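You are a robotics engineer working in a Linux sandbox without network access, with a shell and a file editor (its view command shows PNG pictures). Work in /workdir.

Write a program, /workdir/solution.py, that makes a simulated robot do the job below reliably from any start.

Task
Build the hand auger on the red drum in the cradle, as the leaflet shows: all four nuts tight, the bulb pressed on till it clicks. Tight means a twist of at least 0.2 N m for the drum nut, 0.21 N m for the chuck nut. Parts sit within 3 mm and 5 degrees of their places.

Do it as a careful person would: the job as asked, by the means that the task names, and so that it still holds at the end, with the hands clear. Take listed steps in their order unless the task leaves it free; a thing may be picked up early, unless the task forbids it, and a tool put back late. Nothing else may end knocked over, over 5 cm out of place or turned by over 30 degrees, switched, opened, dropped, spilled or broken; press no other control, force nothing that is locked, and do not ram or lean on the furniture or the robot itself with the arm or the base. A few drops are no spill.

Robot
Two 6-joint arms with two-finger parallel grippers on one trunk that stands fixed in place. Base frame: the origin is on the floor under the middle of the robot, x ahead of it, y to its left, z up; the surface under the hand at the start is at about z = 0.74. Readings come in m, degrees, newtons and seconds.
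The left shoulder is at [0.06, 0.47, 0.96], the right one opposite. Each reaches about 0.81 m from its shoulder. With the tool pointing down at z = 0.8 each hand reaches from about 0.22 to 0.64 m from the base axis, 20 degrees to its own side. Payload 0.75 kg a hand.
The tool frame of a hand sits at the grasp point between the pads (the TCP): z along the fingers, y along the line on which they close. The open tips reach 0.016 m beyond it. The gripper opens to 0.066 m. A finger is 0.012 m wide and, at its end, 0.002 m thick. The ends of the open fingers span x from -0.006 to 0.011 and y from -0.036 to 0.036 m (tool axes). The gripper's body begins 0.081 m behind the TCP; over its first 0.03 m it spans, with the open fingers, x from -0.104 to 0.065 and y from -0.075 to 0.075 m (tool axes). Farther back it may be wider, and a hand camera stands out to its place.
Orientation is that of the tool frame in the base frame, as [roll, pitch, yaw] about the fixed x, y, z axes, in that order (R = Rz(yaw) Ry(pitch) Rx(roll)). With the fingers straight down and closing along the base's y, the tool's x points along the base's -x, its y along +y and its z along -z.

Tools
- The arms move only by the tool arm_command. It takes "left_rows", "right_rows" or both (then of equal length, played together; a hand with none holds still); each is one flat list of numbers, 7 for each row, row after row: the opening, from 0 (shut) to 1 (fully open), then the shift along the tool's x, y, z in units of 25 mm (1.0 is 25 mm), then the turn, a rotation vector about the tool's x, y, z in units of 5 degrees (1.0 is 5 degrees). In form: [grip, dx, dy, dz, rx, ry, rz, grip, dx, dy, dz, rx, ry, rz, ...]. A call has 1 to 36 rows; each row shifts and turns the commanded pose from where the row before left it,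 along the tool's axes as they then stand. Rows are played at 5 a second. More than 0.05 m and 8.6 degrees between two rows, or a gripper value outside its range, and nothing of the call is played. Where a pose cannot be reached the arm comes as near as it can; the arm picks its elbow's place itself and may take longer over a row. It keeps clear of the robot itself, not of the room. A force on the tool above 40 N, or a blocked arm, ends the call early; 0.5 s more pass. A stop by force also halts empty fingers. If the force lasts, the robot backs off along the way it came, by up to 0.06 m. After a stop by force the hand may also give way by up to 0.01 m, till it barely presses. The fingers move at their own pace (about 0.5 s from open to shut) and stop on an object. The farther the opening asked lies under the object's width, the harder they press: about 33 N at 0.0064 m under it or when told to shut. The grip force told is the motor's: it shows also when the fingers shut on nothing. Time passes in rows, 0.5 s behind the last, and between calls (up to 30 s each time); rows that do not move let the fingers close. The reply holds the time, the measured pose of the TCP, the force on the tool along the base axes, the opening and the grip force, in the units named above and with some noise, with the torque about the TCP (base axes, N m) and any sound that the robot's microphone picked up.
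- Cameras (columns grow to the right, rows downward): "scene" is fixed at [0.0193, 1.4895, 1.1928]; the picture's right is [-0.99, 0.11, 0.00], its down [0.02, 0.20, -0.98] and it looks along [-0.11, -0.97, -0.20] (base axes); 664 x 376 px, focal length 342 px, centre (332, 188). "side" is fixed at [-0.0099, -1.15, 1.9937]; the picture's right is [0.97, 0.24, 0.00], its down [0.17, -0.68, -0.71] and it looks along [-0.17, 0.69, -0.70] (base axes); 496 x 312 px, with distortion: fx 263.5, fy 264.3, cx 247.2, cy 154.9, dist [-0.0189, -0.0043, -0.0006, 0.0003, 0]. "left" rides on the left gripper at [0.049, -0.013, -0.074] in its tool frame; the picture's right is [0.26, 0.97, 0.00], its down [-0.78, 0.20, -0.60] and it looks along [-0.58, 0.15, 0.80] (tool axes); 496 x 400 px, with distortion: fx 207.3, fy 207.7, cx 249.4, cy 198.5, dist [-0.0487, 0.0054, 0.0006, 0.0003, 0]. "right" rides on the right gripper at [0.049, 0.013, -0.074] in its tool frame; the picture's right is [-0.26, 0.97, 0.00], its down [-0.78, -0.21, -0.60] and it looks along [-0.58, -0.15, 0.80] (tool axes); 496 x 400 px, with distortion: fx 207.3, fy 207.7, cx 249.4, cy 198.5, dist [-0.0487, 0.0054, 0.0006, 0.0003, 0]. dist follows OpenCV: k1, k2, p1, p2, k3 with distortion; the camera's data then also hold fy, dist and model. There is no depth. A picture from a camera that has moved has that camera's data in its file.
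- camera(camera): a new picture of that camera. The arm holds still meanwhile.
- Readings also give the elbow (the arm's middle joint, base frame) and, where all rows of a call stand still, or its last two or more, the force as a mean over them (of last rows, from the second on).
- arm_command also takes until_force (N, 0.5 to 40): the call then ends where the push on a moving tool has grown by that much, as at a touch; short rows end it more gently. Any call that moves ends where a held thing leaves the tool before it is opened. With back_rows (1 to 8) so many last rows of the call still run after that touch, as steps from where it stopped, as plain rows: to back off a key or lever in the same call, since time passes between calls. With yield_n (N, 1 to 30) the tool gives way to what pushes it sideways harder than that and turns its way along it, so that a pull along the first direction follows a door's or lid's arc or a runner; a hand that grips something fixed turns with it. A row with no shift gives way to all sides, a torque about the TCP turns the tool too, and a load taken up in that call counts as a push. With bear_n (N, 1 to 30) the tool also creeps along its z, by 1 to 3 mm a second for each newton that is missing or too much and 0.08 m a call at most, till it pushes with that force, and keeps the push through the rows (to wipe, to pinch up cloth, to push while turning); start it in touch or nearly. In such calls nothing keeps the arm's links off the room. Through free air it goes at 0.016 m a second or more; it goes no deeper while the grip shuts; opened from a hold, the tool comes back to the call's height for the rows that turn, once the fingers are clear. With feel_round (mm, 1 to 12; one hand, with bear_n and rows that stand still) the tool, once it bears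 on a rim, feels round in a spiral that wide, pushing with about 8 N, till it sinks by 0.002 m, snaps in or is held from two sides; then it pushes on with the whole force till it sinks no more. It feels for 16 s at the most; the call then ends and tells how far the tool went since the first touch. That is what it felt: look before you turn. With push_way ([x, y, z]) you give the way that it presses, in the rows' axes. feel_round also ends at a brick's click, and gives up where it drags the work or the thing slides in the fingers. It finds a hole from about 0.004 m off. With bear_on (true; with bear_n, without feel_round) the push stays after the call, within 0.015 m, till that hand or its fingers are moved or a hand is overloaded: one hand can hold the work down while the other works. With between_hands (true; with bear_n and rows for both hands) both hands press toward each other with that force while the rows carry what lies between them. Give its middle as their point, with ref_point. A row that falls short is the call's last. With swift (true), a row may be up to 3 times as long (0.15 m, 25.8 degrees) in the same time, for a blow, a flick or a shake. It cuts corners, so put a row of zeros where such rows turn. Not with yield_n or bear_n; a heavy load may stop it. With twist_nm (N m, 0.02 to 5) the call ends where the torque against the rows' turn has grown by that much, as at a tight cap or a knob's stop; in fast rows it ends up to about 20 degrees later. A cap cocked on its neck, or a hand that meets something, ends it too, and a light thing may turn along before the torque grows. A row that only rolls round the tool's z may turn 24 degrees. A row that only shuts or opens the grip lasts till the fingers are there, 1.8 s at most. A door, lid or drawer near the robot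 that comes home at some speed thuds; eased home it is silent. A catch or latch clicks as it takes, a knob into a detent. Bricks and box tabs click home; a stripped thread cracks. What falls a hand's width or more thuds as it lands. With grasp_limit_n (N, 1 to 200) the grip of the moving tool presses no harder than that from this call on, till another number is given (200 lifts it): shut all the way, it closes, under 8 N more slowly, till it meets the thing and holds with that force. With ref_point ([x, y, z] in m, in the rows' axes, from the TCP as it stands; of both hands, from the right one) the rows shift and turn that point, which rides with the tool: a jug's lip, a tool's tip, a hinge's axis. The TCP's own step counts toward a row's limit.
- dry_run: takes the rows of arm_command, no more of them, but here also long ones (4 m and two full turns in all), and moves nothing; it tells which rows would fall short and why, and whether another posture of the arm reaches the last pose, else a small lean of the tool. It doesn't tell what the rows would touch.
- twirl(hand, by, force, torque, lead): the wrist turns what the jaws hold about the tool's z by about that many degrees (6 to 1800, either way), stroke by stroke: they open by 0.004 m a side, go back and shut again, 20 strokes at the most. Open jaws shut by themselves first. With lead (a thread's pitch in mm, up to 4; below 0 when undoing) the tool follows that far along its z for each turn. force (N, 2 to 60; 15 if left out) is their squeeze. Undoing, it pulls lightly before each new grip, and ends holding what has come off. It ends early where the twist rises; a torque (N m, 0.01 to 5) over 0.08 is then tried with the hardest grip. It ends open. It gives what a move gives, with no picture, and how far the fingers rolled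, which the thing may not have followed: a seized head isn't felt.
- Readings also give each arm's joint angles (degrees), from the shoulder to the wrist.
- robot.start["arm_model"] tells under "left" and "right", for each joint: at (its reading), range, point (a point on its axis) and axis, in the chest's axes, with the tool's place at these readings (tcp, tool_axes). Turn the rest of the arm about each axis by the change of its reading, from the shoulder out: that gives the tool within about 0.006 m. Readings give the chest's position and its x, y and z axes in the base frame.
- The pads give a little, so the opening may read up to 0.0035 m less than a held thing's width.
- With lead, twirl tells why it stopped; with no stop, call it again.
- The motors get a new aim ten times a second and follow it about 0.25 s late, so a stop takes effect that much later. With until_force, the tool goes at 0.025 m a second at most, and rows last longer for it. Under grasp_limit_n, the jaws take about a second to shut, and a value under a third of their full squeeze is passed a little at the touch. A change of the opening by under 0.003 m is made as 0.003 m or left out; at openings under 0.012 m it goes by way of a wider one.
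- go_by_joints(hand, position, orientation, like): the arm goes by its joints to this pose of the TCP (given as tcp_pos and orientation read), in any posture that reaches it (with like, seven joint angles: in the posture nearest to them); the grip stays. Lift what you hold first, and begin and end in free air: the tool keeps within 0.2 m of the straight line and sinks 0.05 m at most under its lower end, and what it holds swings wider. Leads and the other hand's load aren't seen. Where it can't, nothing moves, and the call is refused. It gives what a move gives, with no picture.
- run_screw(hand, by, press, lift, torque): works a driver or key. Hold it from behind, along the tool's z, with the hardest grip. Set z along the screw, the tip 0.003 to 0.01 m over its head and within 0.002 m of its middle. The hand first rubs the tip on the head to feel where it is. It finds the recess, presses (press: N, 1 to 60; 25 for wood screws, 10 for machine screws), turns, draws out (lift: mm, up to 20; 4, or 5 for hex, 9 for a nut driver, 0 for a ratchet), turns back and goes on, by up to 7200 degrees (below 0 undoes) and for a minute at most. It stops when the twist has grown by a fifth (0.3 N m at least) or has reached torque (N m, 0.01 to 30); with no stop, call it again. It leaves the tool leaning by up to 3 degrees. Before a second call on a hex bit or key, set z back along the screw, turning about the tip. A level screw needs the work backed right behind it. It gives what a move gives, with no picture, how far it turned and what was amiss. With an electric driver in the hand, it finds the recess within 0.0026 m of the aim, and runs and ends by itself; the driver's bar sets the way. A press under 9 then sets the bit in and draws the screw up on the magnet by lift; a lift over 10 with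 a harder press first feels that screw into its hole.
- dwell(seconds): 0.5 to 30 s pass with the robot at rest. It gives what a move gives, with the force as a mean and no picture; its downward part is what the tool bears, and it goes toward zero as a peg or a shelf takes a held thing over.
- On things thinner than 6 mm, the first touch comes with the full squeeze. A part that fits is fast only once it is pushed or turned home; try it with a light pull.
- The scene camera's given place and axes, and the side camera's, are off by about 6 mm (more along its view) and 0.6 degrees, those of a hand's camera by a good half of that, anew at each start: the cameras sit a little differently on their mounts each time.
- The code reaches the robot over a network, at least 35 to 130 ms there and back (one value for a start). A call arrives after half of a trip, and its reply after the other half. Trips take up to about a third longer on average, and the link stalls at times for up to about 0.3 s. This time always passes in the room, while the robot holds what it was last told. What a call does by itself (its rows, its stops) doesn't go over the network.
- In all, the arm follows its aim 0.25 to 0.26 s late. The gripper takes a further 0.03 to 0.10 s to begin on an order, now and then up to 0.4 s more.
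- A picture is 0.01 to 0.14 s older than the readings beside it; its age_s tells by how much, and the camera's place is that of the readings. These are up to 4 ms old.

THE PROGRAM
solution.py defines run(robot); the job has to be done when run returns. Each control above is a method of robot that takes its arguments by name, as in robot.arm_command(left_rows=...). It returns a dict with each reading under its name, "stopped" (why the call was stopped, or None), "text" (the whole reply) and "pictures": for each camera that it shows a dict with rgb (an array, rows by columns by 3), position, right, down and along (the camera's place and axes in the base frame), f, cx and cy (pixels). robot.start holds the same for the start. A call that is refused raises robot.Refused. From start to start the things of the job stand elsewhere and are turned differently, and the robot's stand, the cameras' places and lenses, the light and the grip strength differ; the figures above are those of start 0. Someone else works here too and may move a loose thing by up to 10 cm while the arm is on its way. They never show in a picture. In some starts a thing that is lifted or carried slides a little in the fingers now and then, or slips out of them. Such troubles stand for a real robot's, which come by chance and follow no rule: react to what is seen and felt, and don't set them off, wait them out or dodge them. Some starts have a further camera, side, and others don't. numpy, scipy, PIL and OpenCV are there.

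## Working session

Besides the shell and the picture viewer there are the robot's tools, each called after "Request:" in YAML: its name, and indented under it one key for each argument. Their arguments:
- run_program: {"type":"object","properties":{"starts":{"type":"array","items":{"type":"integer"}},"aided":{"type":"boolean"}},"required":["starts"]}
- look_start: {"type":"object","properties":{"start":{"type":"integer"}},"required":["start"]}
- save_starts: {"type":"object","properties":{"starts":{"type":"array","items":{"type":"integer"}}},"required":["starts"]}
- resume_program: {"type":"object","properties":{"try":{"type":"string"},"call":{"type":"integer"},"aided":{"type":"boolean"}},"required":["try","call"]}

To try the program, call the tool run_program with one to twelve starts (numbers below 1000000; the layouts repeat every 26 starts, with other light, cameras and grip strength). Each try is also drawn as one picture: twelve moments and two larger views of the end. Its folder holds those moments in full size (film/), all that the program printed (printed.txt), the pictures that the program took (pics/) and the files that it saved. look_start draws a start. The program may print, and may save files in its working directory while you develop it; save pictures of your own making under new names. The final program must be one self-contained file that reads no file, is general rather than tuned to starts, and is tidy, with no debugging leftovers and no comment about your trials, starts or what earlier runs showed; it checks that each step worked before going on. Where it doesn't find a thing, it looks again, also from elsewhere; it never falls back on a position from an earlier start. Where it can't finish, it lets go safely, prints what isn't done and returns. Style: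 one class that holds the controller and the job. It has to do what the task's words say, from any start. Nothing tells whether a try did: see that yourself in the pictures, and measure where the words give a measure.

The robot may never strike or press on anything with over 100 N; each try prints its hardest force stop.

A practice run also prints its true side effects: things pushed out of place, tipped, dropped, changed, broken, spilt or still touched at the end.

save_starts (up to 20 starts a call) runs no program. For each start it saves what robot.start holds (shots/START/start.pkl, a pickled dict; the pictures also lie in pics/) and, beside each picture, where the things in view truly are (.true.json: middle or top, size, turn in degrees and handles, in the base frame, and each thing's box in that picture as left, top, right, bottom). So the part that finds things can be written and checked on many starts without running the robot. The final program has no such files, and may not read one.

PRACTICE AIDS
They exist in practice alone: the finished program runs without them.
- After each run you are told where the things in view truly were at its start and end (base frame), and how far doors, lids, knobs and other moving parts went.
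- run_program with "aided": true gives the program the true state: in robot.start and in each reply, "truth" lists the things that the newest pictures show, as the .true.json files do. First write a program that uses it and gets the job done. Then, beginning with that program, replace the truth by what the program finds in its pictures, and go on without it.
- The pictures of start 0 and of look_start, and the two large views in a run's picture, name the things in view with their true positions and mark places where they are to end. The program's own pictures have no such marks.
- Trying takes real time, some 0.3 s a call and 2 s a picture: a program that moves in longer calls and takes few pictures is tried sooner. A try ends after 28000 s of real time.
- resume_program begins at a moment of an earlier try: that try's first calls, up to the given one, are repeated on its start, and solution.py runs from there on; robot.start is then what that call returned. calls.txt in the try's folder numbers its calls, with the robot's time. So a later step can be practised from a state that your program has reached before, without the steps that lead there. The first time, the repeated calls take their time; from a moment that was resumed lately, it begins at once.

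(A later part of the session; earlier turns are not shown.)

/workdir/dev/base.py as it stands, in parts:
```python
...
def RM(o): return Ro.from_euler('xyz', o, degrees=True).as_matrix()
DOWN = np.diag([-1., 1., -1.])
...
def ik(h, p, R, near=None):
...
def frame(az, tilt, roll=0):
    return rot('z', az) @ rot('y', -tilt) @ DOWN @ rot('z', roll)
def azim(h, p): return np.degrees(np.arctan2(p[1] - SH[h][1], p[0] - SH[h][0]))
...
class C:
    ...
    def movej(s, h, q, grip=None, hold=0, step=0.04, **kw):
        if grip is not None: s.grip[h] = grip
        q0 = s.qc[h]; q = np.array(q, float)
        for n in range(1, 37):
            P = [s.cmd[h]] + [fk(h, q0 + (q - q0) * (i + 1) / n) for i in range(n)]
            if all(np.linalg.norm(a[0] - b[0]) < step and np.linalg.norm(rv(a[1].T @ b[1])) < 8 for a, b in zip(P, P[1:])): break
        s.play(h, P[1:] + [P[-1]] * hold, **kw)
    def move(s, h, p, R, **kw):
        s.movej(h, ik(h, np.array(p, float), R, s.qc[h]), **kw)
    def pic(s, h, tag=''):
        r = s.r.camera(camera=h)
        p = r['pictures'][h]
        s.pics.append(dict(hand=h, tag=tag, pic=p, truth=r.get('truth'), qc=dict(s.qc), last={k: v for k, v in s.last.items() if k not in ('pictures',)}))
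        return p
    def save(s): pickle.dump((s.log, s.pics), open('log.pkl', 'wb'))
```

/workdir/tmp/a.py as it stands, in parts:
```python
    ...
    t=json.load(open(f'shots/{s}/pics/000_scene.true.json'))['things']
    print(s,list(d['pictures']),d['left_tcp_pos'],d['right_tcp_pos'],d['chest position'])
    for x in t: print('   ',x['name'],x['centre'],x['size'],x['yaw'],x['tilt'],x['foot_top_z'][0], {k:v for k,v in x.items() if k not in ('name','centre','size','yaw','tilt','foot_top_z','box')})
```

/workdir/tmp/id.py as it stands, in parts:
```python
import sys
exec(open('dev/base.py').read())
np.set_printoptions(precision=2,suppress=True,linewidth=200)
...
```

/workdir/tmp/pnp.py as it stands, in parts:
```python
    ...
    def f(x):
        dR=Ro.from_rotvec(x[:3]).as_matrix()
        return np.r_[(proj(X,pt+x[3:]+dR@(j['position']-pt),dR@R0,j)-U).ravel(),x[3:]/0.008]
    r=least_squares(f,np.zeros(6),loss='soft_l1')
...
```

Request:
run_program:
  starts: [0]
  aided: true

```text
start 0: the program ran to its end; ended at 29 s after 20 calls; force stops 0; side effects: none; picture: runs/009_start0/film.png
truly, at the start (base frame, m): cable coil middle [0.625, 0.358, 0.838], turned -96.0 degrees; drum cover middle [0.421, 0.311, 0.804], turned -60.0 degrees; thrust ring middle [0.614, 0.204, 0.744], turned 58.0 degrees; pistol grip middle [0.591, -0.093, 0.763], turned 2.0 degrees; cable collet middle [0.393, 0.027, 0.747], turned 149.0 degrees; drum nut middle [0.321, -0.046, 0.747], turned -125.0 degrees; drum nut middle [0.661, -0.163, 0.747], turned 102.0 degrees; drum nut middle [0.53, -0.211, 0.747], turned -40.0 degrees; chuck nut middle [0.319, -0.193, 0.758], turned 10.0 degrees; auger bulb middle [0.412, -0.236, 0.763], turned 11.0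 degrees; auger parts board middle [0.4, -0.115, 0.749], turned -90.0 degrees; auger drum middle [0.538, 0.1, 0.787], turned -90.0 degrees; thick washer middle [0.407, -0.319, 0.758], turned -90.0 degrees; thick washer middle [0.407, -0.373, 0.758], turned -90.0 degrees; sleeve board middle [0.435, -0.4, 0.751], turned -90.0 degrees; thumb nut middle [0.407, -0.427, 0.756], turned -90.0 degrees
truly, at the end (base frame, m): cable coil middle [0.625, 0.358, 0.838], turned -96.0 degrees; drum cover middle [0.421, 0.311, 0.804], turned -60.0 degrees; thrust ring middle [0.614, 0.204, 0.744], turned 58.0 degrees; pistol grip middle [0.591, -0.093, 0.763], turned 2.0 degrees; cable collet middle [0.393, 0.027, 0.747], turned 149.0 degrees; drum nut middle [0.321, -0.046, 0.747], turned -125.0 degrees; drum nut middle [0.53, -0.211, 0.747], turned -40.0 degrees; chuck nut middle [0.319, -0.193, 0.758], turned 10.0 degrees; auger bulb middle [0.412, -0.236, 0.763], turned 11.0 degrees; auger drum middle [0.538, 0.1, 0.787], turned -90.0 degrees; auger parts board middle [0.4, -0.115, 0.749], turned -90.0 degrees; sleeve board middle [0.435, -0.4, 0.751], turned -90.0 degrees
0.026
0.026
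0.026
0.066
0.026
0.026
0.026
0.066
```

```bash
cd /workdir; cat > tmp/g.py <<'E'
exec(open('dev/base.py').read())
log,pics=pickle.load(open('runs/009_start0/log.pkl','rb'))
def proj(X,j):
    R=np.array([j['right'],j['down'],j['along']]).T
    x=(X-j['position'])@R; u=x[...,:2]/x[...,2:]; r2=(u**2).sum(-1,keepdims=True); k=j['dist']
    return (u*(1+k[0]*r2+k[1]*r2**2)*[j['f'],j['fy']]+[j['cx'],j['cy']]).astype(np.float32)
out=[]
for e in pics:
    p=np.array(e['last']['left_tcp_pos']);R=RM(e['last']['left_orientation'])
    j=e['pic']; d=R.T@(p-j['position']); print(d)
    ax=0 if abs(d[1])>abs(d[0]) else 1
    if min(abs(d[:2]))>0.06: continue
    a,b=np.meshgrid(np.arange(-0.13,0.13,0.0004),np.arange(-0.2,0.04,0.0004))
    X=np.zeros(a.shape+(3,));X[...,ax]=a;X[...,2]=b
    uv=proj(p+X@R.T,j)
    im=cv2.remap(j['rgb'],uv[...,0],uv[...,1],cv2.INTER_CUBIC)
    im=(255*(im/255.)**0.6).astype(np.uint8)[...,::-1].copy()
    for v in range(-120,121,20):
        x=int((v+130)/0.4); im[:,x]=im[:,x]//2+np.array([0,100,0],np.uint8); cv2.putText(im,str(v),(x,12),0,0.4,(0,0,255))
    for v in range(-180,41,20):
        y=min(int((v+200)/0.4),599); im[y]=im[y]//2+np.array([0,100,0],np.uint8); cv2.putText(im,str(v),(0,y),0,0.4,(0,0,255))
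    cv2.putText(im,'xy'[ax],(30,40),0,1,(0,0,255),2)
    out.append(im)
cv2.imwrite('tmp/v.png',np.vstack([np.hstack(out[:3]),np.hstack(out[3:6])]))
E
python3 tmp/g.py
```

```text
[-0.1528  0.1998  0.0459]
[0.0331 0.2474 0.0475]
[0.1983 0.151  0.0469]
[0.1979 0.1522 0.0474]
[ 0.154  -0.1964  0.047 ]
[-0.2474  0.0328  0.0521]
[-0.198  -0.1521  0.0526]
[-0.1981 -0.1524  0.0528]Traceback (most recent call last):
  File "/workdir/tmp/g.py", line 24, in <module>
    cv2.imwrite('tmp/v.png',np.vstack([np.hstack(out[:3]),np.hstack(out[3:6])]))
                                                          ~~~~~~~~~^^^^^^^^^^
    return _nx.concatenate(arrs, 1, dtype=dtype, casting=casting)
           ~~~~~~~~~~~~~~~^^^^^^^^^^^^^^^^^^^^^^^^^^^^^^^^^^^^^^^
ValueError: need at least one array to concatenate
```

View /workdir/tmp/v.png

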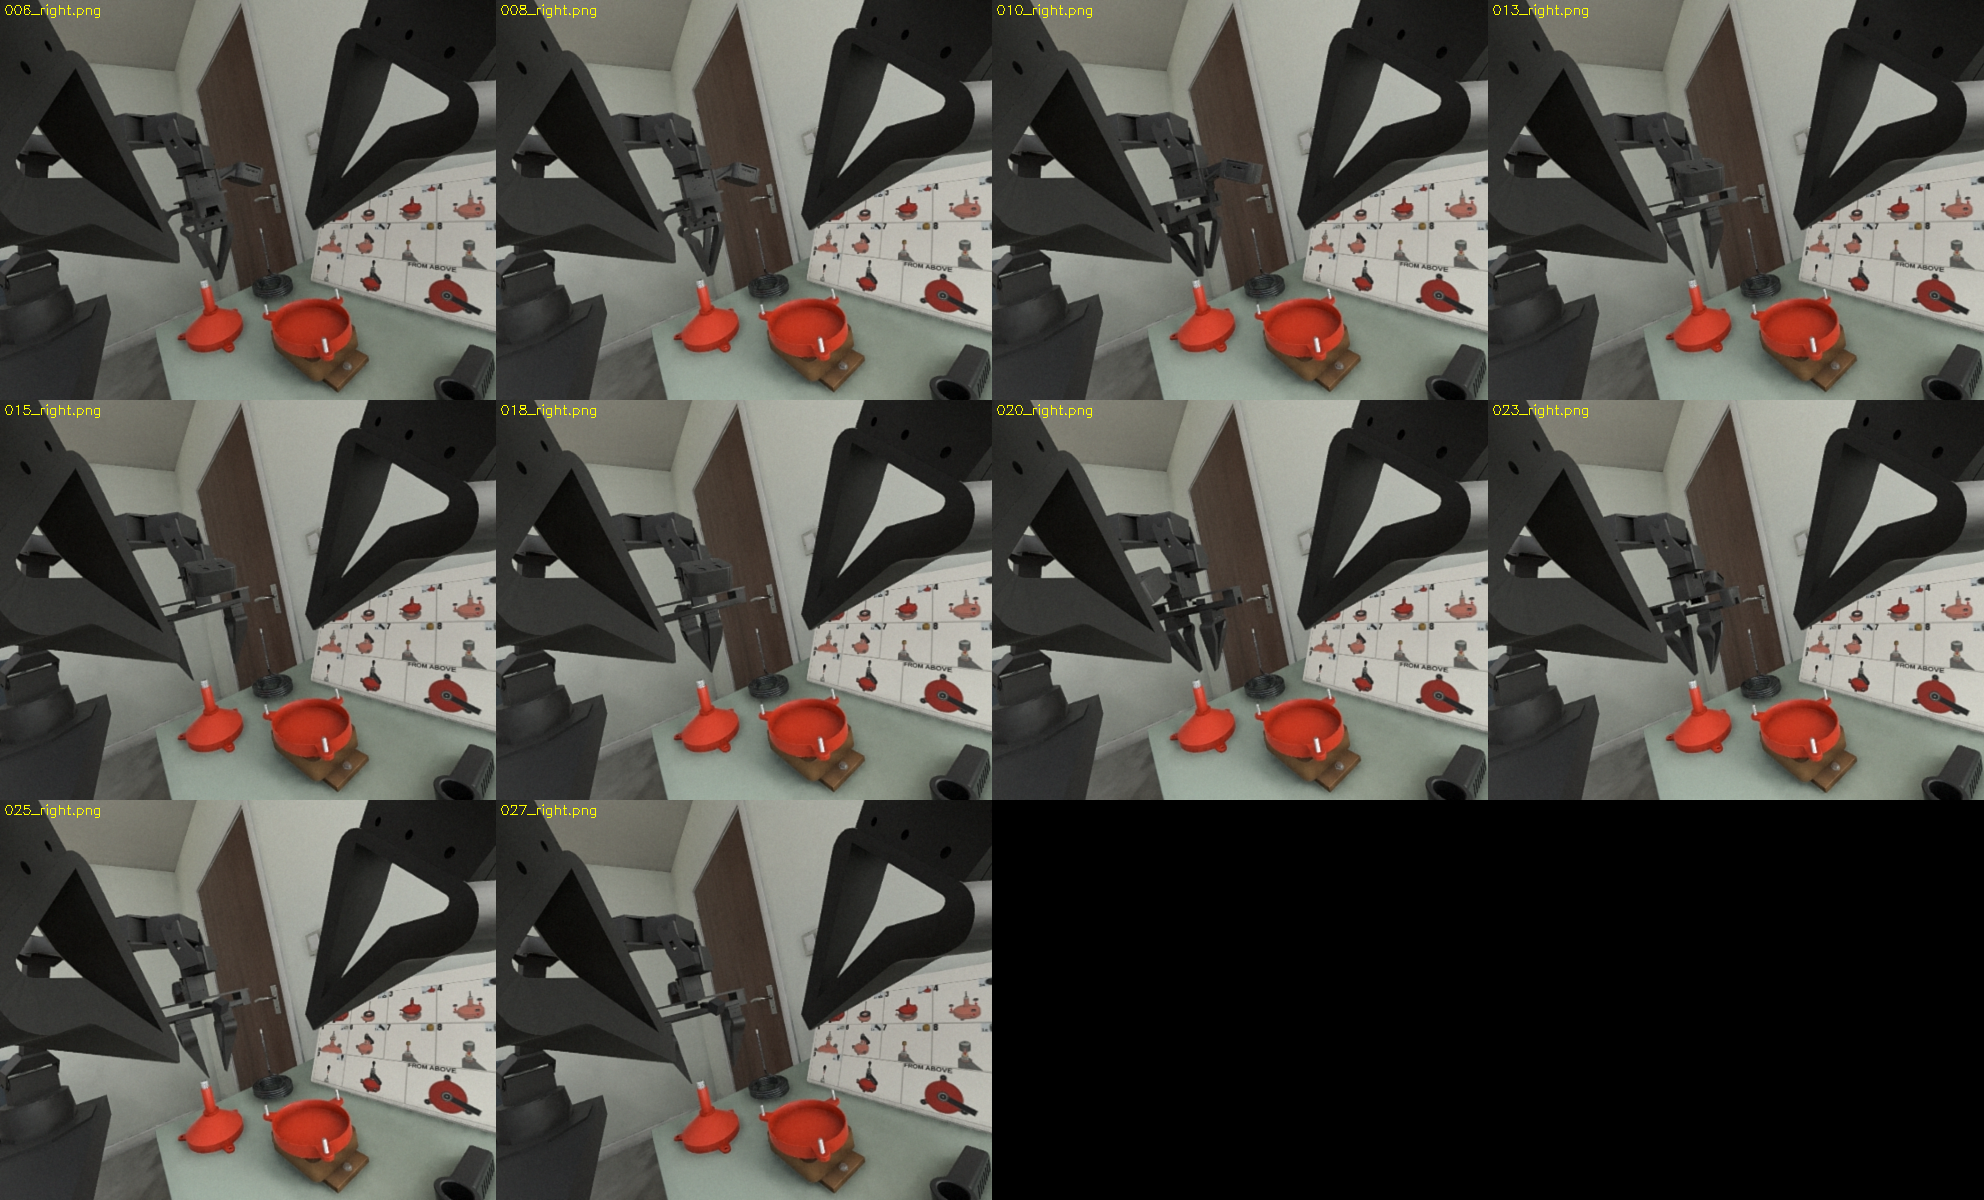

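```bash
cd /workdir; cat > tmp/g.py <<'E'
exec(open('dev/base.py').read())
log,pics=pickle.load(open('runs/009_start0/log.pkl','rb'))
def proj(X,j):
    R=np.array([j['right'],j['down'],j['along']]).T
    x=(X-j['position'])@R; u=x[...,:2]/x[...,2:]; r2=(u**2).sum(-1,keepdims=True); k=j['dist']
    return (u*(1+k[0]*r2+k[1]*r2**2)*[j['f'],j['fy']]+[j['cx'],j['cy']]).astype(np.float32)
out=[]
for e in [pics[1],pics[5],pics[3]]:
    p=np.array(e['last']['left_tcp_pos']);R=RM(e['last']['left_orientation'])
    j=e['pic']; d=R.T@(p-j['position']); print(d)
    ax=0 if abs(d[1])>abs(d[0]) else 1
    a,b=np.meshgrid(np.arange(-0.13,0.13,0.0004),np.arange(-0.24,0.04,0.0004))
    X=np.zeros(a.shape+(3,));X[...,ax]=a;X[...,2]=b
    uv=proj(p+X@R.T,j)
    im=cv2.remap(j['rgb'],uv[...,0],uv[...,1],cv2.INTER_CUBIC)
    im=(255*(im/255.)**0.6).astype(np.uint8)[...,::-1].copy()
    for v in range(-120,121,20):
        x=int((v+130)/0.4); im[:,x]=im[:,x]//2+np.array([0,100,0],np.uint8); cv2.putText(im,str(v),(x,12),0,0.4,(0,0,255))
    for v in range(-220,41,20):
        y=min(int((v+240)/0.4),699); im[y]=im[y]//2+np.array([0,100,0],np.uint8); cv2.putText(im,str(v),(0,y),0,0.4,(0,0,255))
    cv2.putText(im,'xy'[ax],(30,40),0,1,(0,0,255),2)
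    out.append(im)
cv2.imwrite('tmp/v.png',np.hstack(out[:3]))
E
python3 tmp/g.py
```

```text
[0.0331 0.2474 0.0475]
[-0.2474  0.0328  0.0521]
[0.1979 0.1522 0.0474]
```

View /workdir/tmp/v.png

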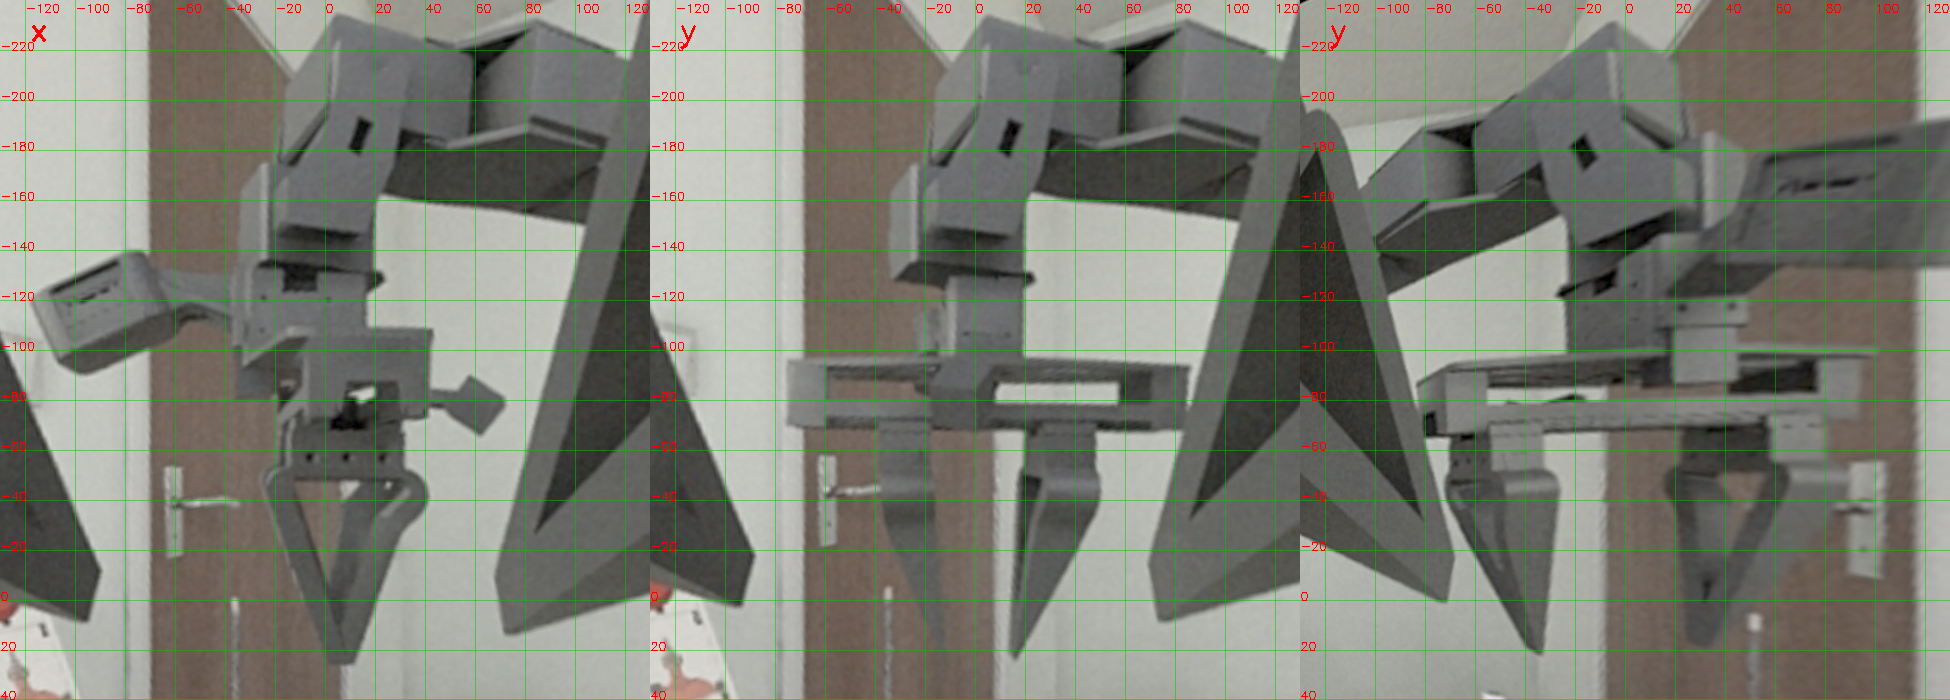

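```bash
cd /workdir; cat > dev/e1.py <<'E'
def run(robot):
    c = C(robot)
    T = {t['name']: t for t in robot.start['truth']}
    D = np.array(T['auger drum']['centre']) + [-0.012, 0, 0.013]
    rng = np.random.default_rng(1)
    for h, o in (('left', 'right'), ('right', 'left')):
        sg = 1 if h == 'left' else -1
        c.move(o, [0.30, -sg * 0.45, 1.05], DOWN)
        c.move(h, [0.45, sg * 0.2, 1.12], frame(-sg * 10, 75))
        for g in (1, 0.75, 0.5, 0.25, 0.1, 1):
            c.movej(h, c.qc[h], grip=g, hold=3); c.pic(h, 'finger')
        n = 0
        while n < (16 if h == 'left' else 8):
            R = frame(azim(h, D) + rng.uniform(-50, 50), rng.uniform(-10, 45), rng.uniform(-50, 50))
            d = R @ np.array([-0.25, -0.1 * -sg, 1.0]); d /= np.linalg.norm(d)
            cam = D - d * rng.uniform(0.2, 0.3)
            p = cam - R @ [0.049, -sg * 0.013, -0.074]
            q = ik(h, p, R)
            if q is None or q[1] > 65 or q[2] < 28 or abs(q[3]) > 80 or abs(q[4]) < 12 or q[4] > 120 or p[2] < (0.97 if h == 'left' else 0.90): continue
            n += 1
            c.movej(h, q, hold=1, tag='big'); c.pic(h, 'drum')
            if n % 4 == 0:
                for s in (1, -1):
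                    c.movej(h, q + s * np.array([2.5, 3, 3, 3, 3, 3]) * [1, 1, -1, 1, 1, 1], hold=1, tag='small')
                    c.movej(h, q, hold=1, tag='small'); c.pic(h, 'drum')
        c.move(h, [0.35, sg * 0.3, 1.08], DOWN)
    c.save()
E
cat dev/base.py dev/e1.py > solution.py
```

```text
(no output)
```

Request:
run_program:
  starts: [0,7,8,11,17,20]
  aided: true

```text
start 0: the program ran to its end; ended at 112 s after 114 calls; force stops 0; side effects: none; picture: runs/010_start0/film.png
truly, at the start (base frame, m): cable coil middle [0.625, 0.358, 0.838], turned -96.0 degrees; drum cover middle [0.421, 0.311, 0.804], turned -60.0 degrees; thrust ring middle [0.614, 0.204, 0.744], turned 58.0 degrees; pistol grip middle [0.591, -0.093, 0.763], turned 2.0 degrees; cable collet middle [0.393, 0.027, 0.747], turned 149.0 degrees; drum nut middle [0.321, -0.046, 0.747], turned -125.0 degrees; drum nut middle [0.661, -0.163, 0.747], turned 102.0 degrees; drum nut middle [0.53, -0.211, 0.747], turned -40.0 degrees; chuck nut middle [0.319, -0.193, 0.758], turned 10.0 degrees; auger bulb middle [0.412, -0.236, 0.763], turned 11.0 degrees; auger parts board middle [0.4, -0.115, 0.749], turned -90.0 degrees; auger drum middle [0.538, 0.1, 0.787], turned -90.0 degrees; thick washer middle [0.407, -0.319, 0.758], turned -90.0 degrees; thick washer middle [0.407, -0.373, 0.758], turned -90.0 degrees; sleeve board middle [0.435, -0.4, 0.751], turned -90.0 degrees; thumb nut middle [0.407, -0.427, 0.756], turned -90.0 degrees
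truly, at the end (base frame, m): cable coil middle [0.625, 0.358, 0.838], turned -96.0 degrees; drum cover middle [0.421, 0.311, 0.804], turned -60.0 degrees; thrust ring middle [0.614, 0.204, 0.744], turned 58.0 degrees; pistol grip middle [0.591, -0.093, 0.763], turned 2.0 degrees; cable collet middle [0.393, 0.027, 0.747], turned 149.0 degrees; drum nut middle [0.661, -0.163, 0.747], turned 102.0 degrees; drum nut middle [0.53, -0.211, 0.747], turned -40.0 degrees; chuck nut middle [0.319, -0.193, 0.758], turned 10.0 degrees; auger bulb middle [0.412, -0.236, 0.763], turned 11.0 degrees; short sleeve middle [0.467, -0.319, 0.762], turned -90.0 degrees; field stack middle [0.61, -0.385, 0.763], turned -90.0 degrees; sleeve board middle [0.435, -0.4, 0.751], turned -90.0 degrees; thumb nut middle [0.407, -0.427, 0.756], turned -90.0 degrees; auger parts board middle [0.4, -0.115, 0.749], turned -90.0 degrees; end shield middle [0.61, -0.475, 0.803], turned -90.0 degrees; thumb nut middle [0.407, -0.481, 0.756], turned -90.0 degrees

start 7: the program ran to its end; ended at 121 s after 114 calls; force stops 0; side effects: none; picture: runs/010_start7/film.png
truly, at the start (base frame, m): cable coil middle [0.584, 0.302, 0.838], turned -114.0 degrees; drum cover middle [0.369, 0.315, 0.804], turned -64.0 degrees; thrust ring middle [0.627, 0.087, 0.744], turned -46.0 degrees; pistol grip middle [0.565, -0.082, 0.763], turned 92.0 degrees; cable collet middle [0.361, 0.058, 0.747], turned -170.0 degrees; drum nut middle [0.308, 0.137, 0.747], turned -114.0 degrees; drum nut middle [0.656, -0.111, 0.747], turned -77.0 degrees; drum nut middle [0.465, -0.065, 0.747], turned -10.0 degrees; chuck nut middle [0.312, -0.055, 0.767], turned 33.0 degrees; auger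 bulb middle [0.345, 0.005, 0.763], turned 177.0 degrees; auger parts board middle [0.348, -0.129, 0.749], turned -91.0 degrees; thick washer middle [0.357, -0.319, 0.758], turned -90.0 degrees; short sleeve middle [0.417, -0.319, 0.762], turned -90.0 degrees; auger drum middle [0.487, 0.1, 0.787], turned -90.0 degrees; thick washer middle [0.357, -0.373, 0.758], turned -90.0 degrees; short sleeve middle [0.417, -0.373, 0.762], turned -90.0 degrees
truly, at the end (base frame, m): cable coil middle [0.584, 0.302, 0.838], turned -114.0 degrees; drum cover middle [0.369, 0.315, 0.804], turned -64.0 degrees; thrust ring middle [0.627, 0.087, 0.744], turned -46.0 degrees; pistol grip middle [0.565, -0.082, 0.763], turned 92.0 degrees; cable collet middle [0.361, 0.058, 0.747], turned -170.0 degrees; drum nut middle [0.656, -0.111, 0.747], turned -77.0 degrees; drum nut middle [0.465, -0.065, 0.747], turned -10.0 degrees; chuck nut middle [0.312, -0.055, 0.767], turned 33.0 degrees; auger bulb middle [0.345, 0.005, 0.763], turned 177.0 degrees; thick washer middle [0.357, -0.319, 0.758], turned -90.0 degrees; short sleeve middle [0.417, -0.319, 0.762], turned -90.0 degrees; thick washer middle [0.357, -0.373, 0.758], turned -90.0 degrees; short sleeve middle [0.417, -0.373, 0.762], turned -90.0 degrees; long sleeve middle [0.417, -0.427, 0.766], turned -90.0 degrees; thumb nut middle [0.357, -0.427, 0.756], turned -90.0 degrees; sleeve board middle [0.385, -0.4, 0.751], turned -90.0 degrees

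start 8: the program ran to its end; ended at 122 s after 114 calls; force stops 0; side effects: none; picture: runs/010_start8/film.png
truly, at the start (base frame, m): cable coil middle [0.567, 0.314, 0.838], turned -96.0 degrees; drum cover middle [0.339, 0.32, 0.804], turned -22.0 degrees; thrust ring middle [0.322, 0.149, 0.744], turned -170.0 degrees; pistol grip middle [0.636, 0.067, 0.763], turned -102.0 degrees; cable collet middle [0.438, -0.256, 0.748], turned 177.0 degrees; drum nut middle [0.305, -0.239, 0.747], turned -115.0 degrees; drum nut middle [0.421, -0.199, 0.756], turned 7.0 degrees; drum nut middle [0.347, 0.088, 0.747], turned -116.0 degrees; chuck nut middle [0.56, -0.065, 0.758], turned 44.0 degrees; auger bulb middle [0.642, -0.048, 0.763], turned 151.0 degrees; auger drum middle [0.488, 0.1, 0.787], turned -90.0 degrees; auger parts board middle [0.455, -0.155, 0.749], turned -85.0 degrees; thick washer middle [0.357, -0.319, 0.758], turned -90.0 degrees; thick washer middle [0.357, -0.373, 0.758], turned -90.0 degrees; short sleeve middle [0.417, -0.373, 0.762], turned -90.0 degrees; sleeve board middle [0.385, -0.4, 0.751], turned -90.0 degrees
truly, at the end (base frame, m): cable coil middle [0.567, 0.314, 0.838], turned -96.0 degrees; drum cover middle [0.339, 0.32, 0.804], turned -22.0 degrees; thrust ring middle [0.322, 0.149, 0.744], turned -170.0 degrees; pistol grip middle [0.636, 0.067, 0.763], turned -102.0 degrees; cable collet middle [0.438, -0.256, 0.748], turned 177.0 degrees; drum nut middle [0.305, -0.239, 0.747], turned -115.0 degrees; drum nut middle [0.421, -0.199, 0.756], turned 7.0 degrees; drum nut middle [0.347, 0.088, 0.747], turned -116.0 degrees; chuck nut middle [0.56, -0.065, 0.758], turned 44.0 degrees;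 auger bulb middle [0.642, -0.048, 0.763], turned 151.0 degrees; thick washer middle [0.357, -0.319, 0.758], turned -90.0 degrees; short sleeve middle [0.417, -0.319, 0.762], turned -90.0 degrees; thick washer middle [0.357, -0.373, 0.758], turned -90.0 degrees; short sleeve middle [0.417, -0.373, 0.762], turned -90.0 degrees; long sleeve middle [0.417, -0.427, 0.766], turned -90.0 degrees; thumb nut middle [0.357, -0.427, 0.756], turned -90.0 degrees

start 11: the program ran to its end; ended at 128 s after 114 calls; force stops 0; side effects: none; picture: runs/010_start11/film.png
truly, at the start (base frame, m): cable coil middle [0.557, 0.374, 0.838], turned -92.0 degrees; drum cover middle [0.359, 0.418, 0.804], turned -60.0 degrees; thrust ring middle [0.616, 0.114, 0.744], turned 66.0 degrees; pistol grip middle [0.552, -0.105, 0.763], turned 88.0 degrees; cable collet middle [0.603, 0.21, 0.747], turned 106.0 degrees; drum nut middle [0.377, 0.153, 0.747], turned 179.0 degrees; drum nut middle [0.285, -0.121, 0.747], turned 164.0 degrees; drum nut middle [0.459, -0.041, 0.747], turned 156.0 degrees; chuck nut middle [0.299, 0.184, 0.758], turned 14.0 degrees; auger bulb middle [0.503, 0.05, 0.763], turned -28.0 degrees; auger parts board middle [0.35, -0.015, 0.749], turned -90.0 degrees; thick washer middle [0.357, -0.219, 0.758], turned -90.0 degrees; auger drum middle [0.487, 0.2, 0.787], turned -90.0 degrees; thick washer middle [0.357, -0.273, 0.758], turned -90.0 degrees; sleeve board middle [0.385, -0.3, 0.751], turned -90.0 degrees; thumb nut middle [0.357, -0.327, 0.756], turned -90.0 degrees
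truly, at the end (base frame, m): cable coil middle [0.557, 0.374, 0.838], turned -92.0 degrees; drum cover middle [0.359, 0.418, 0.804], turned -60.0 degrees; thrust ring middle [0.616, 0.114, 0.744], turned 66.0 degrees; pistol grip middle [0.552, -0.105, 0.763], turned 88.0 degrees; cable collet middle [0.603, 0.21, 0.747], turned 106.0 degrees; drum nut middle [0.377, 0.153, 0.747], turned 179.0 degrees; drum nut middle [0.285, -0.121, 0.747], turned 164.0 degrees; drum nut middle [0.459, -0.041, 0.747], turned 156.0 degrees; chuck nut middle [0.299, 0.184, 0.758], turned 14.0 degrees; auger bulb middle [0.503, 0.05, 0.763], turned -28.0 degrees; thick washer middle [0.357, -0.273, 0.758], turned -90.0 degrees; long sleeve middle [0.417, -0.327, 0.766], turned -90.0 degrees; thumb nut middle [0.357, -0.327, 0.756], turned -90.0 degrees; short sleeve middle [0.417, -0.273, 0.762], turned -90.0 degrees; thick washer middle [0.357, -0.219, 0.758], turned -90.0 degrees; long sleeve middle [0.417, -0.381, 0.766], turned -90.0 degrees

start 17: the program ran to its end; ended at 120 s after 114 calls; force stops 0; side effects: none; picture: runs/010_start17/film.png
truly, at the start (base frame, m): cable coil middle [0.606, 0.293, 0.838], turned 166.0 degrees; drum cover middle [0.403, 0.356, 0.804], turned 97.0 degrees; thrust ring middle [0.354, 0.179, 0.744], turned -28.0 degrees; pistol grip middle [0.635, -0.116, 0.763], turned 75.0 degrees; cable collet middle [0.521, -0.069, 0.747], turned -163.0 degrees; drum nut middle [0.354, 0.021, 0.747], turned 113.0 degrees; drum nut middle [0.523, -0.147, 0.747], turned -113.0 degrees; drum nut middle [0.379, 0.098, 0.747], turned -149.0 degrees; chuck nut middle [0.661, 0.121, 0.758], turned 61.0 degrees; auger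 bulb middle [0.365, -0.25, 0.763], turned -59.0 degrees; auger parts board middle [0.4, -0.115, 0.749], turned -90.0 degrees; auger drum middle [0.538, 0.1, 0.787], turned -90.0 degrees; thick washer middle [0.407, -0.319, 0.758], turned -90.0 degrees; short sleeve middle [0.467, -0.319, 0.762], turned -90.0 degrees; thick washer middle [0.407, -0.373, 0.758], turned -90.0 degrees; short sleeve middle [0.467, -0.373, 0.762], turned -90.0 degrees
truly, at the end (base frame, m): cable coil middle [0.606, 0.293, 0.838], turned 166.0 degrees; drum cover middle [0.403, 0.356, 0.804], turned 97.0 degrees; thrust ring middle [0.354, 0.179, 0.744], turned -28.0 degrees; pistol grip middle [0.635, -0.116, 0.763], turned 75.0 degrees; cable collet middle [0.521, -0.069, 0.747], turned -163.0 degrees; drum nut middle [0.354, 0.021, 0.747], turned 113.0 degrees; drum nut middle [0.523, -0.147, 0.747], turned -113.0 degrees; drum nut middle [0.379, 0.098, 0.747], turned -149.0 degrees; chuck nut middle [0.661, 0.121, 0.758], turned 61.0 degrees; auger bulb middle [0.365, -0.25, 0.763], turned -59.0 degrees; short sleeve middle [0.467, -0.319, 0.762], turned -90.0 degrees; short sleeve middle [0.467, -0.373, 0.762], turned -90.0 degrees; thick washer middle [0.407, -0.319, 0.758], turned -90.0 degrees; field stack middle [0.61, -0.385, 0.763], turned -90.0 degrees; long sleeve middle [0.467, -0.427, 0.766], turned -90.0 degrees; sleeve board middle [0.435, -0.4, 0.751], turned -90.0 degrees

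start 20: the program ran to its end; ended at 120 s after 114 calls; force stops 0; side effects: none; picture: runs/010_start20/film.png
truly, at the start (base frame, m): cable coil middle [0.542, 0.186, 0.838], turned -123.0 degrees; drum cover middle [0.338, 0.22, 0.804], turned 6.0 degrees; thrust ring middle [0.578, -0.315, 0.744], turned 42.0 degrees; pistol grip middle [0.513, -0.165, 0.763], turned -52.0 degrees; cable collet middle [0.702, -0.265, 0.747], turned -38.0 degrees; drum nut middle [0.425, -0.172, 0.747], turned -159.0 degrees; drum nut middle [0.391, -0.332, 0.747], turned 102.0 degrees; drum nut middle [0.352, 0.064, 0.747], turned 71.0 degrees; chuck nut middle [0.283, -0.344, 0.758], turned -99.0 degrees; auger bulb middle [0.322, -0.073, 0.763], turned 18.0 degrees; auger drum middle [0.488, 0.0, 0.787], turned -90.0 degrees; short sleeve middle [0.417, -0.419, 0.762], turned -90.0 degrees; thick washer middle [0.357, -0.419, 0.758], turned -90.0 degrees; short sleeve middle [0.417, -0.473, 0.762], turned -90.0 degrees; thick washer middle [0.357, -0.473, 0.758], turned -90.0 degrees; long sleeve middle [0.417, -0.527, 0.766], turned -90.0 degrees
truly, at the end (base frame, m): cable coil middle [0.542, 0.186, 0.838], turned -123.0 degrees; drum cover middle [0.338, 0.22, 0.804], turned 6.0 degrees; thrust ring middle [0.578, -0.315, 0.744], turned 42.0 degrees; pistol grip middle [0.513, -0.165, 0.763], turned -52.0 degrees; cable collet middle [0.702, -0.265, 0.747], turned -38.0 degrees; drum nut middle [0.425, -0.172, 0.747], turned -159.0 degrees; drum nut middle [0.391, -0.332, 0.747], turned 102.0 degrees; drum nut middle [0.352, 0.064, 0.747], turned 71.0 degrees; chuck nut middle [0.283, -0.344, 0.758], turned -99.0 degrees; auger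 bulb middle [0.322, -0.073, 0.763], turned 18.0 degrees; thick washer middle [0.357, -0.419, 0.758], turned -90.0 degrees; short sleeve middle [0.417, -0.419, 0.762], turned -90.0 degrees; auger parts board middle [0.35, -0.215, 0.749], turned -90.0 degrees; thick washer middle [0.357, -0.473, 0.758], turned -90.0 degrees; short sleeve middle [0.417, -0.473, 0.762], turned -90.0 degrees; sleeve board middle [0.385, -0.5, 0.751], turned -90.0 degrees
```

```bash
cd /workdir; ls runs
```

```text
003_start8
004_start0
005_start0
006_start0
007_start0
007_start3
008_start0
009_start0
010_start0
010_start11
010_start17
010_start20
010_start7
010_start8
```

```bash
cd /workdir; ls; ls dev tmp runs; cat dev/base.py; cat dev/e1.py
```

```text
dev
pics
runs
shots
solution.py
start0
tmp
dev:
base.py
e1.py

runs:
003_start8
004_start0
005_start0
006_start0
007_start0
007_start3
008_start0
009_start0
010_start0
010_start11
010_start17
010_start20
010_start7
010_start8

tmp:
a.py
all.txt
g.py
id.py
k.py
m.py
m0.png
m1.png
mont.py
pnp.py
v.png
v2.png
v3.png
v4.png
import numpy as np, pickle, cv2, time
from scipy.spatial.transform import Rotation as Ro
np.set_printoptions(precision=4, suppress=True, linewidth=160)
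def RM(o): return Ro.from_euler('xyz', o, degrees=True).as_matrix()
DOWN = np.diag([-1., 1., -1.])
def rot(ax, a): return Ro.from_euler(ax, a, degrees=True).as_matrix()
def rv(R): return np.degrees(Ro.from_matrix(R).as_rotvec())
SH = {'left': np.array([0.06, 0.47, 0.96]), 'right': np.array([0.06, -0.47, 0.96])}
L1, L2, L3, A1 = np.hypot(0.0595, 0.3), 0.3, 0.1997, np.degrees(np.arctan2(0.0595, 0.3))
def fk(h, q):
    R = rot('z', q[0]) @ rot('y', q[1]); p = SH[h] + R @ [0.0595, 0, 0.3]
    R = R @ rot('y', q[2]); p = p + R[:, 2] * 0.3
    R = R @ rot('z', q[3]) @ rot('y', q[4]) @ rot('z', q[5])
    return p + R[:, 2] * L3, R
def jac(h, q):
    R = rot('z', q[0]); ax = [np.array([0, 0, 1.]), R[:, 1], R[:, 1]]
    R = R @ rot('y', q[1]); e = SH[h] + R @ [0.0595, 0, 0.3]
    R = R @ rot('y', q[2]); w = e + R[:, 2] * 0.3; ax.append(R[:, 2])
    R = R @ rot('z', q[3]); ax.append(R[:, 1]); R = R @ rot('y', q[4]); ax.append(R[:, 2])
    p = w + R[:, 2] * L3
    return np.array([np.r_[np.cross(a, p - o), a] for a, o in zip(ax, [SH[h], SH[h], e, w, w, w])]).T
def ik(h, p, R, near=None):
    w = np.asarray(p) - R[:, 2] * L3 - SH[h]
    az = np.degrees(np.arctan2(w[1], w[0])); r = np.hypot(w[0], w[1]); d = np.linalg.norm(w)
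    c = (d * d - L1 * L1 - L2 * L2) / (2 * L1 * L2)
    if abs(c) > 1: return None
    e = np.arccos(c)
    q2 = np.degrees(np.arctan2(r, w[2]) - np.arctan2(L2 * np.sin(e), L1 + L2 * np.cos(e))) - A1
    q4 = np.degrees(e) + A1
    M = (rot('z', az) @ rot('y', q2 + q4)).T @ R
    a, b, c = Ro.from_matrix(M).as_euler('ZYZ', degrees=True)
    W = lambda x: (x + 180) % 360 - 180
    s = [np.array([az, q2, q4, a, b, c]), np.array([az, q2, q4, W(a + 180), -b, W(c + 180)])]
    n = np.zeros(6) if near is None else near
    return min(s, key=lambda q: abs(q[3] - n[3]))
def frame(az, tilt, roll=0):
    return rot('z', az) @ rot('y', -tilt) @ DOWN @ rot('z', roll)
def azim(h, p): return np.degrees(np.arctan2(p[1] - SH[h][1], p[0] - SH[h][0]))
def joints(h, r):
    q = np.array(r[h + '_joint angles'])[[0, 1, 3, 4, 5, 6]]
    return q * ([-1, 1, 1, -1, 1, -1] if h == 'left' else 1)

class C:
    def __init__(s, robot):
        s.r = robot; s.last = robot.start
        s.cmd = {h: s.pose(h) for h in ('left', 'right')}
        s.qc = {h: joints(h, s.last) for h in ('left', 'right')}
        s.grip = {h: min(1., s.last[h + '_opening'] / 0.066) for h in ('left', 'right')}
        s.log = []; s.pics = []
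    def pose(s, h): return np.array(s.last[h + '_tcp_pos']), RM(s.last[h + '_orientation'])
    def q(s, h): return joints(h, s.last)
    def play(s, h, poses, tag='', **kw):
        p0, R0 = s.cmd[h]; rows = []
        for p, R in poses:
            rows += [s.grip[h], *(R0.T @ (p - p0) / 0.025), *(rv(R0.T @ R) / 5)]
            p0, R0 = p, R
        s.last = s.r.arm_command(**{h + '_rows': [float(x) for x in rows]}, **kw)
        s.cmd[h] = (p0, R0); s.qc[h] = ik(h, p0, R0, s.qc[h])
        s.log.append(dict(h=h, tag=tag, cmd=s.cmd[h], qc=s.qc[h], r={k: v for k, v in s.last.items() if k not in ('pictures',)}))
    def movej(s, h, q, grip=None, hold=0, step=0.04, **kw):
        if grip is not None: s.grip[h] = grip
        q0 = s.qc[h]; q = np.array(q, float)
        for n in range(1, 37):
            P = [s.cmd[h]] + [fk(h, q0 + (q - q0) * (i + 1) / n) for i in range(n)]
            if all(np.linalg.norm(a[0] - b[0]) < step and np.linalg.norm(rv(a[1].T @ b[1])) < 8 for a, b in zip(P, P[1:])): break
        s.play(h, P[1:] + [P[-1]] * hold, **kw)
    def move(s, h, p, R, **kw):
        s.movej(h, ik(h, np.array(p, float), R, s.qc[h]), **kw)
    def pic(s, h, tag=''):
        r = s.r.camera(camera=h)
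        p = r['pictures'][h]
        s.pics.append(dict(hand=h, tag=tag, pic=p, truth=r.get('truth'), qc=dict(s.qc), last={k: v for k, v in s.last.items() if k not in ('pictures',)}))
        return p
    def save(s): pickle.dump((s.log, s.pics), open('log.pkl', 'wb'))
def run(robot):
    c = C(robot)
    T = {t['name']: t for t in robot.start['truth']}
    D = np.array(T['auger drum']['centre']) + [-0.012, 0, 0.013]
    rng = np.random.default_rng(1)
    for h, o in (('left', 'right'), ('right', 'left')):
        sg = 1 if h == 'left' else -1
        c.move(o, [0.30, -sg * 0.45, 1.05], DOWN)
        c.move(h, [0.45, sg * 0.2, 1.12], frame(-sg * 10, 75))
        for g in (1, 0.75, 0.5, 0.25, 0.1, 1):
            c.movej(h, c.qc[h], grip=g, hold=3); c.pic(h, 'finger')
        n = 0
        while n < (16 if h == 'left' else 8):
            R = frame(azim(h, D) + rng.uniform(-50, 50), rng.uniform(-10, 45), rng.uniform(-50, 50))
            d = R @ np.array([-0.25, -0.1 * -sg, 1.0]); d /= np.linalg.norm(d)
            cam = D - d * rng.uniform(0.2, 0.3)
            p = cam - R @ [0.049, -sg * 0.013, -0.074]
            q = ik(h, p, R)
            if q is None or q[1] > 65 or q[2] < 28 or abs(q[3]) > 80 or abs(q[4]) < 12 or q[4] > 120 or p[2] < (0.97 if h == 'left' else 0.90): continue
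            n += 1
            c.movej(h, q, hold=1, tag='big'); c.pic(h, 'drum')
            if n % 4 == 0:
                for s in (1, -1):
                    c.movej(h, q + s * np.array([2.5, 3, 3, 3, 3, 3]) * [1, 1, -1, 1, 1, 1], hold=1, tag='small')
                    c.movej(h, q, hold=1, tag='small'); c.pic(h, 'drum')
        c.move(h, [0.35, sg * 0.3, 1.08], DOWN)
    c.save()
```

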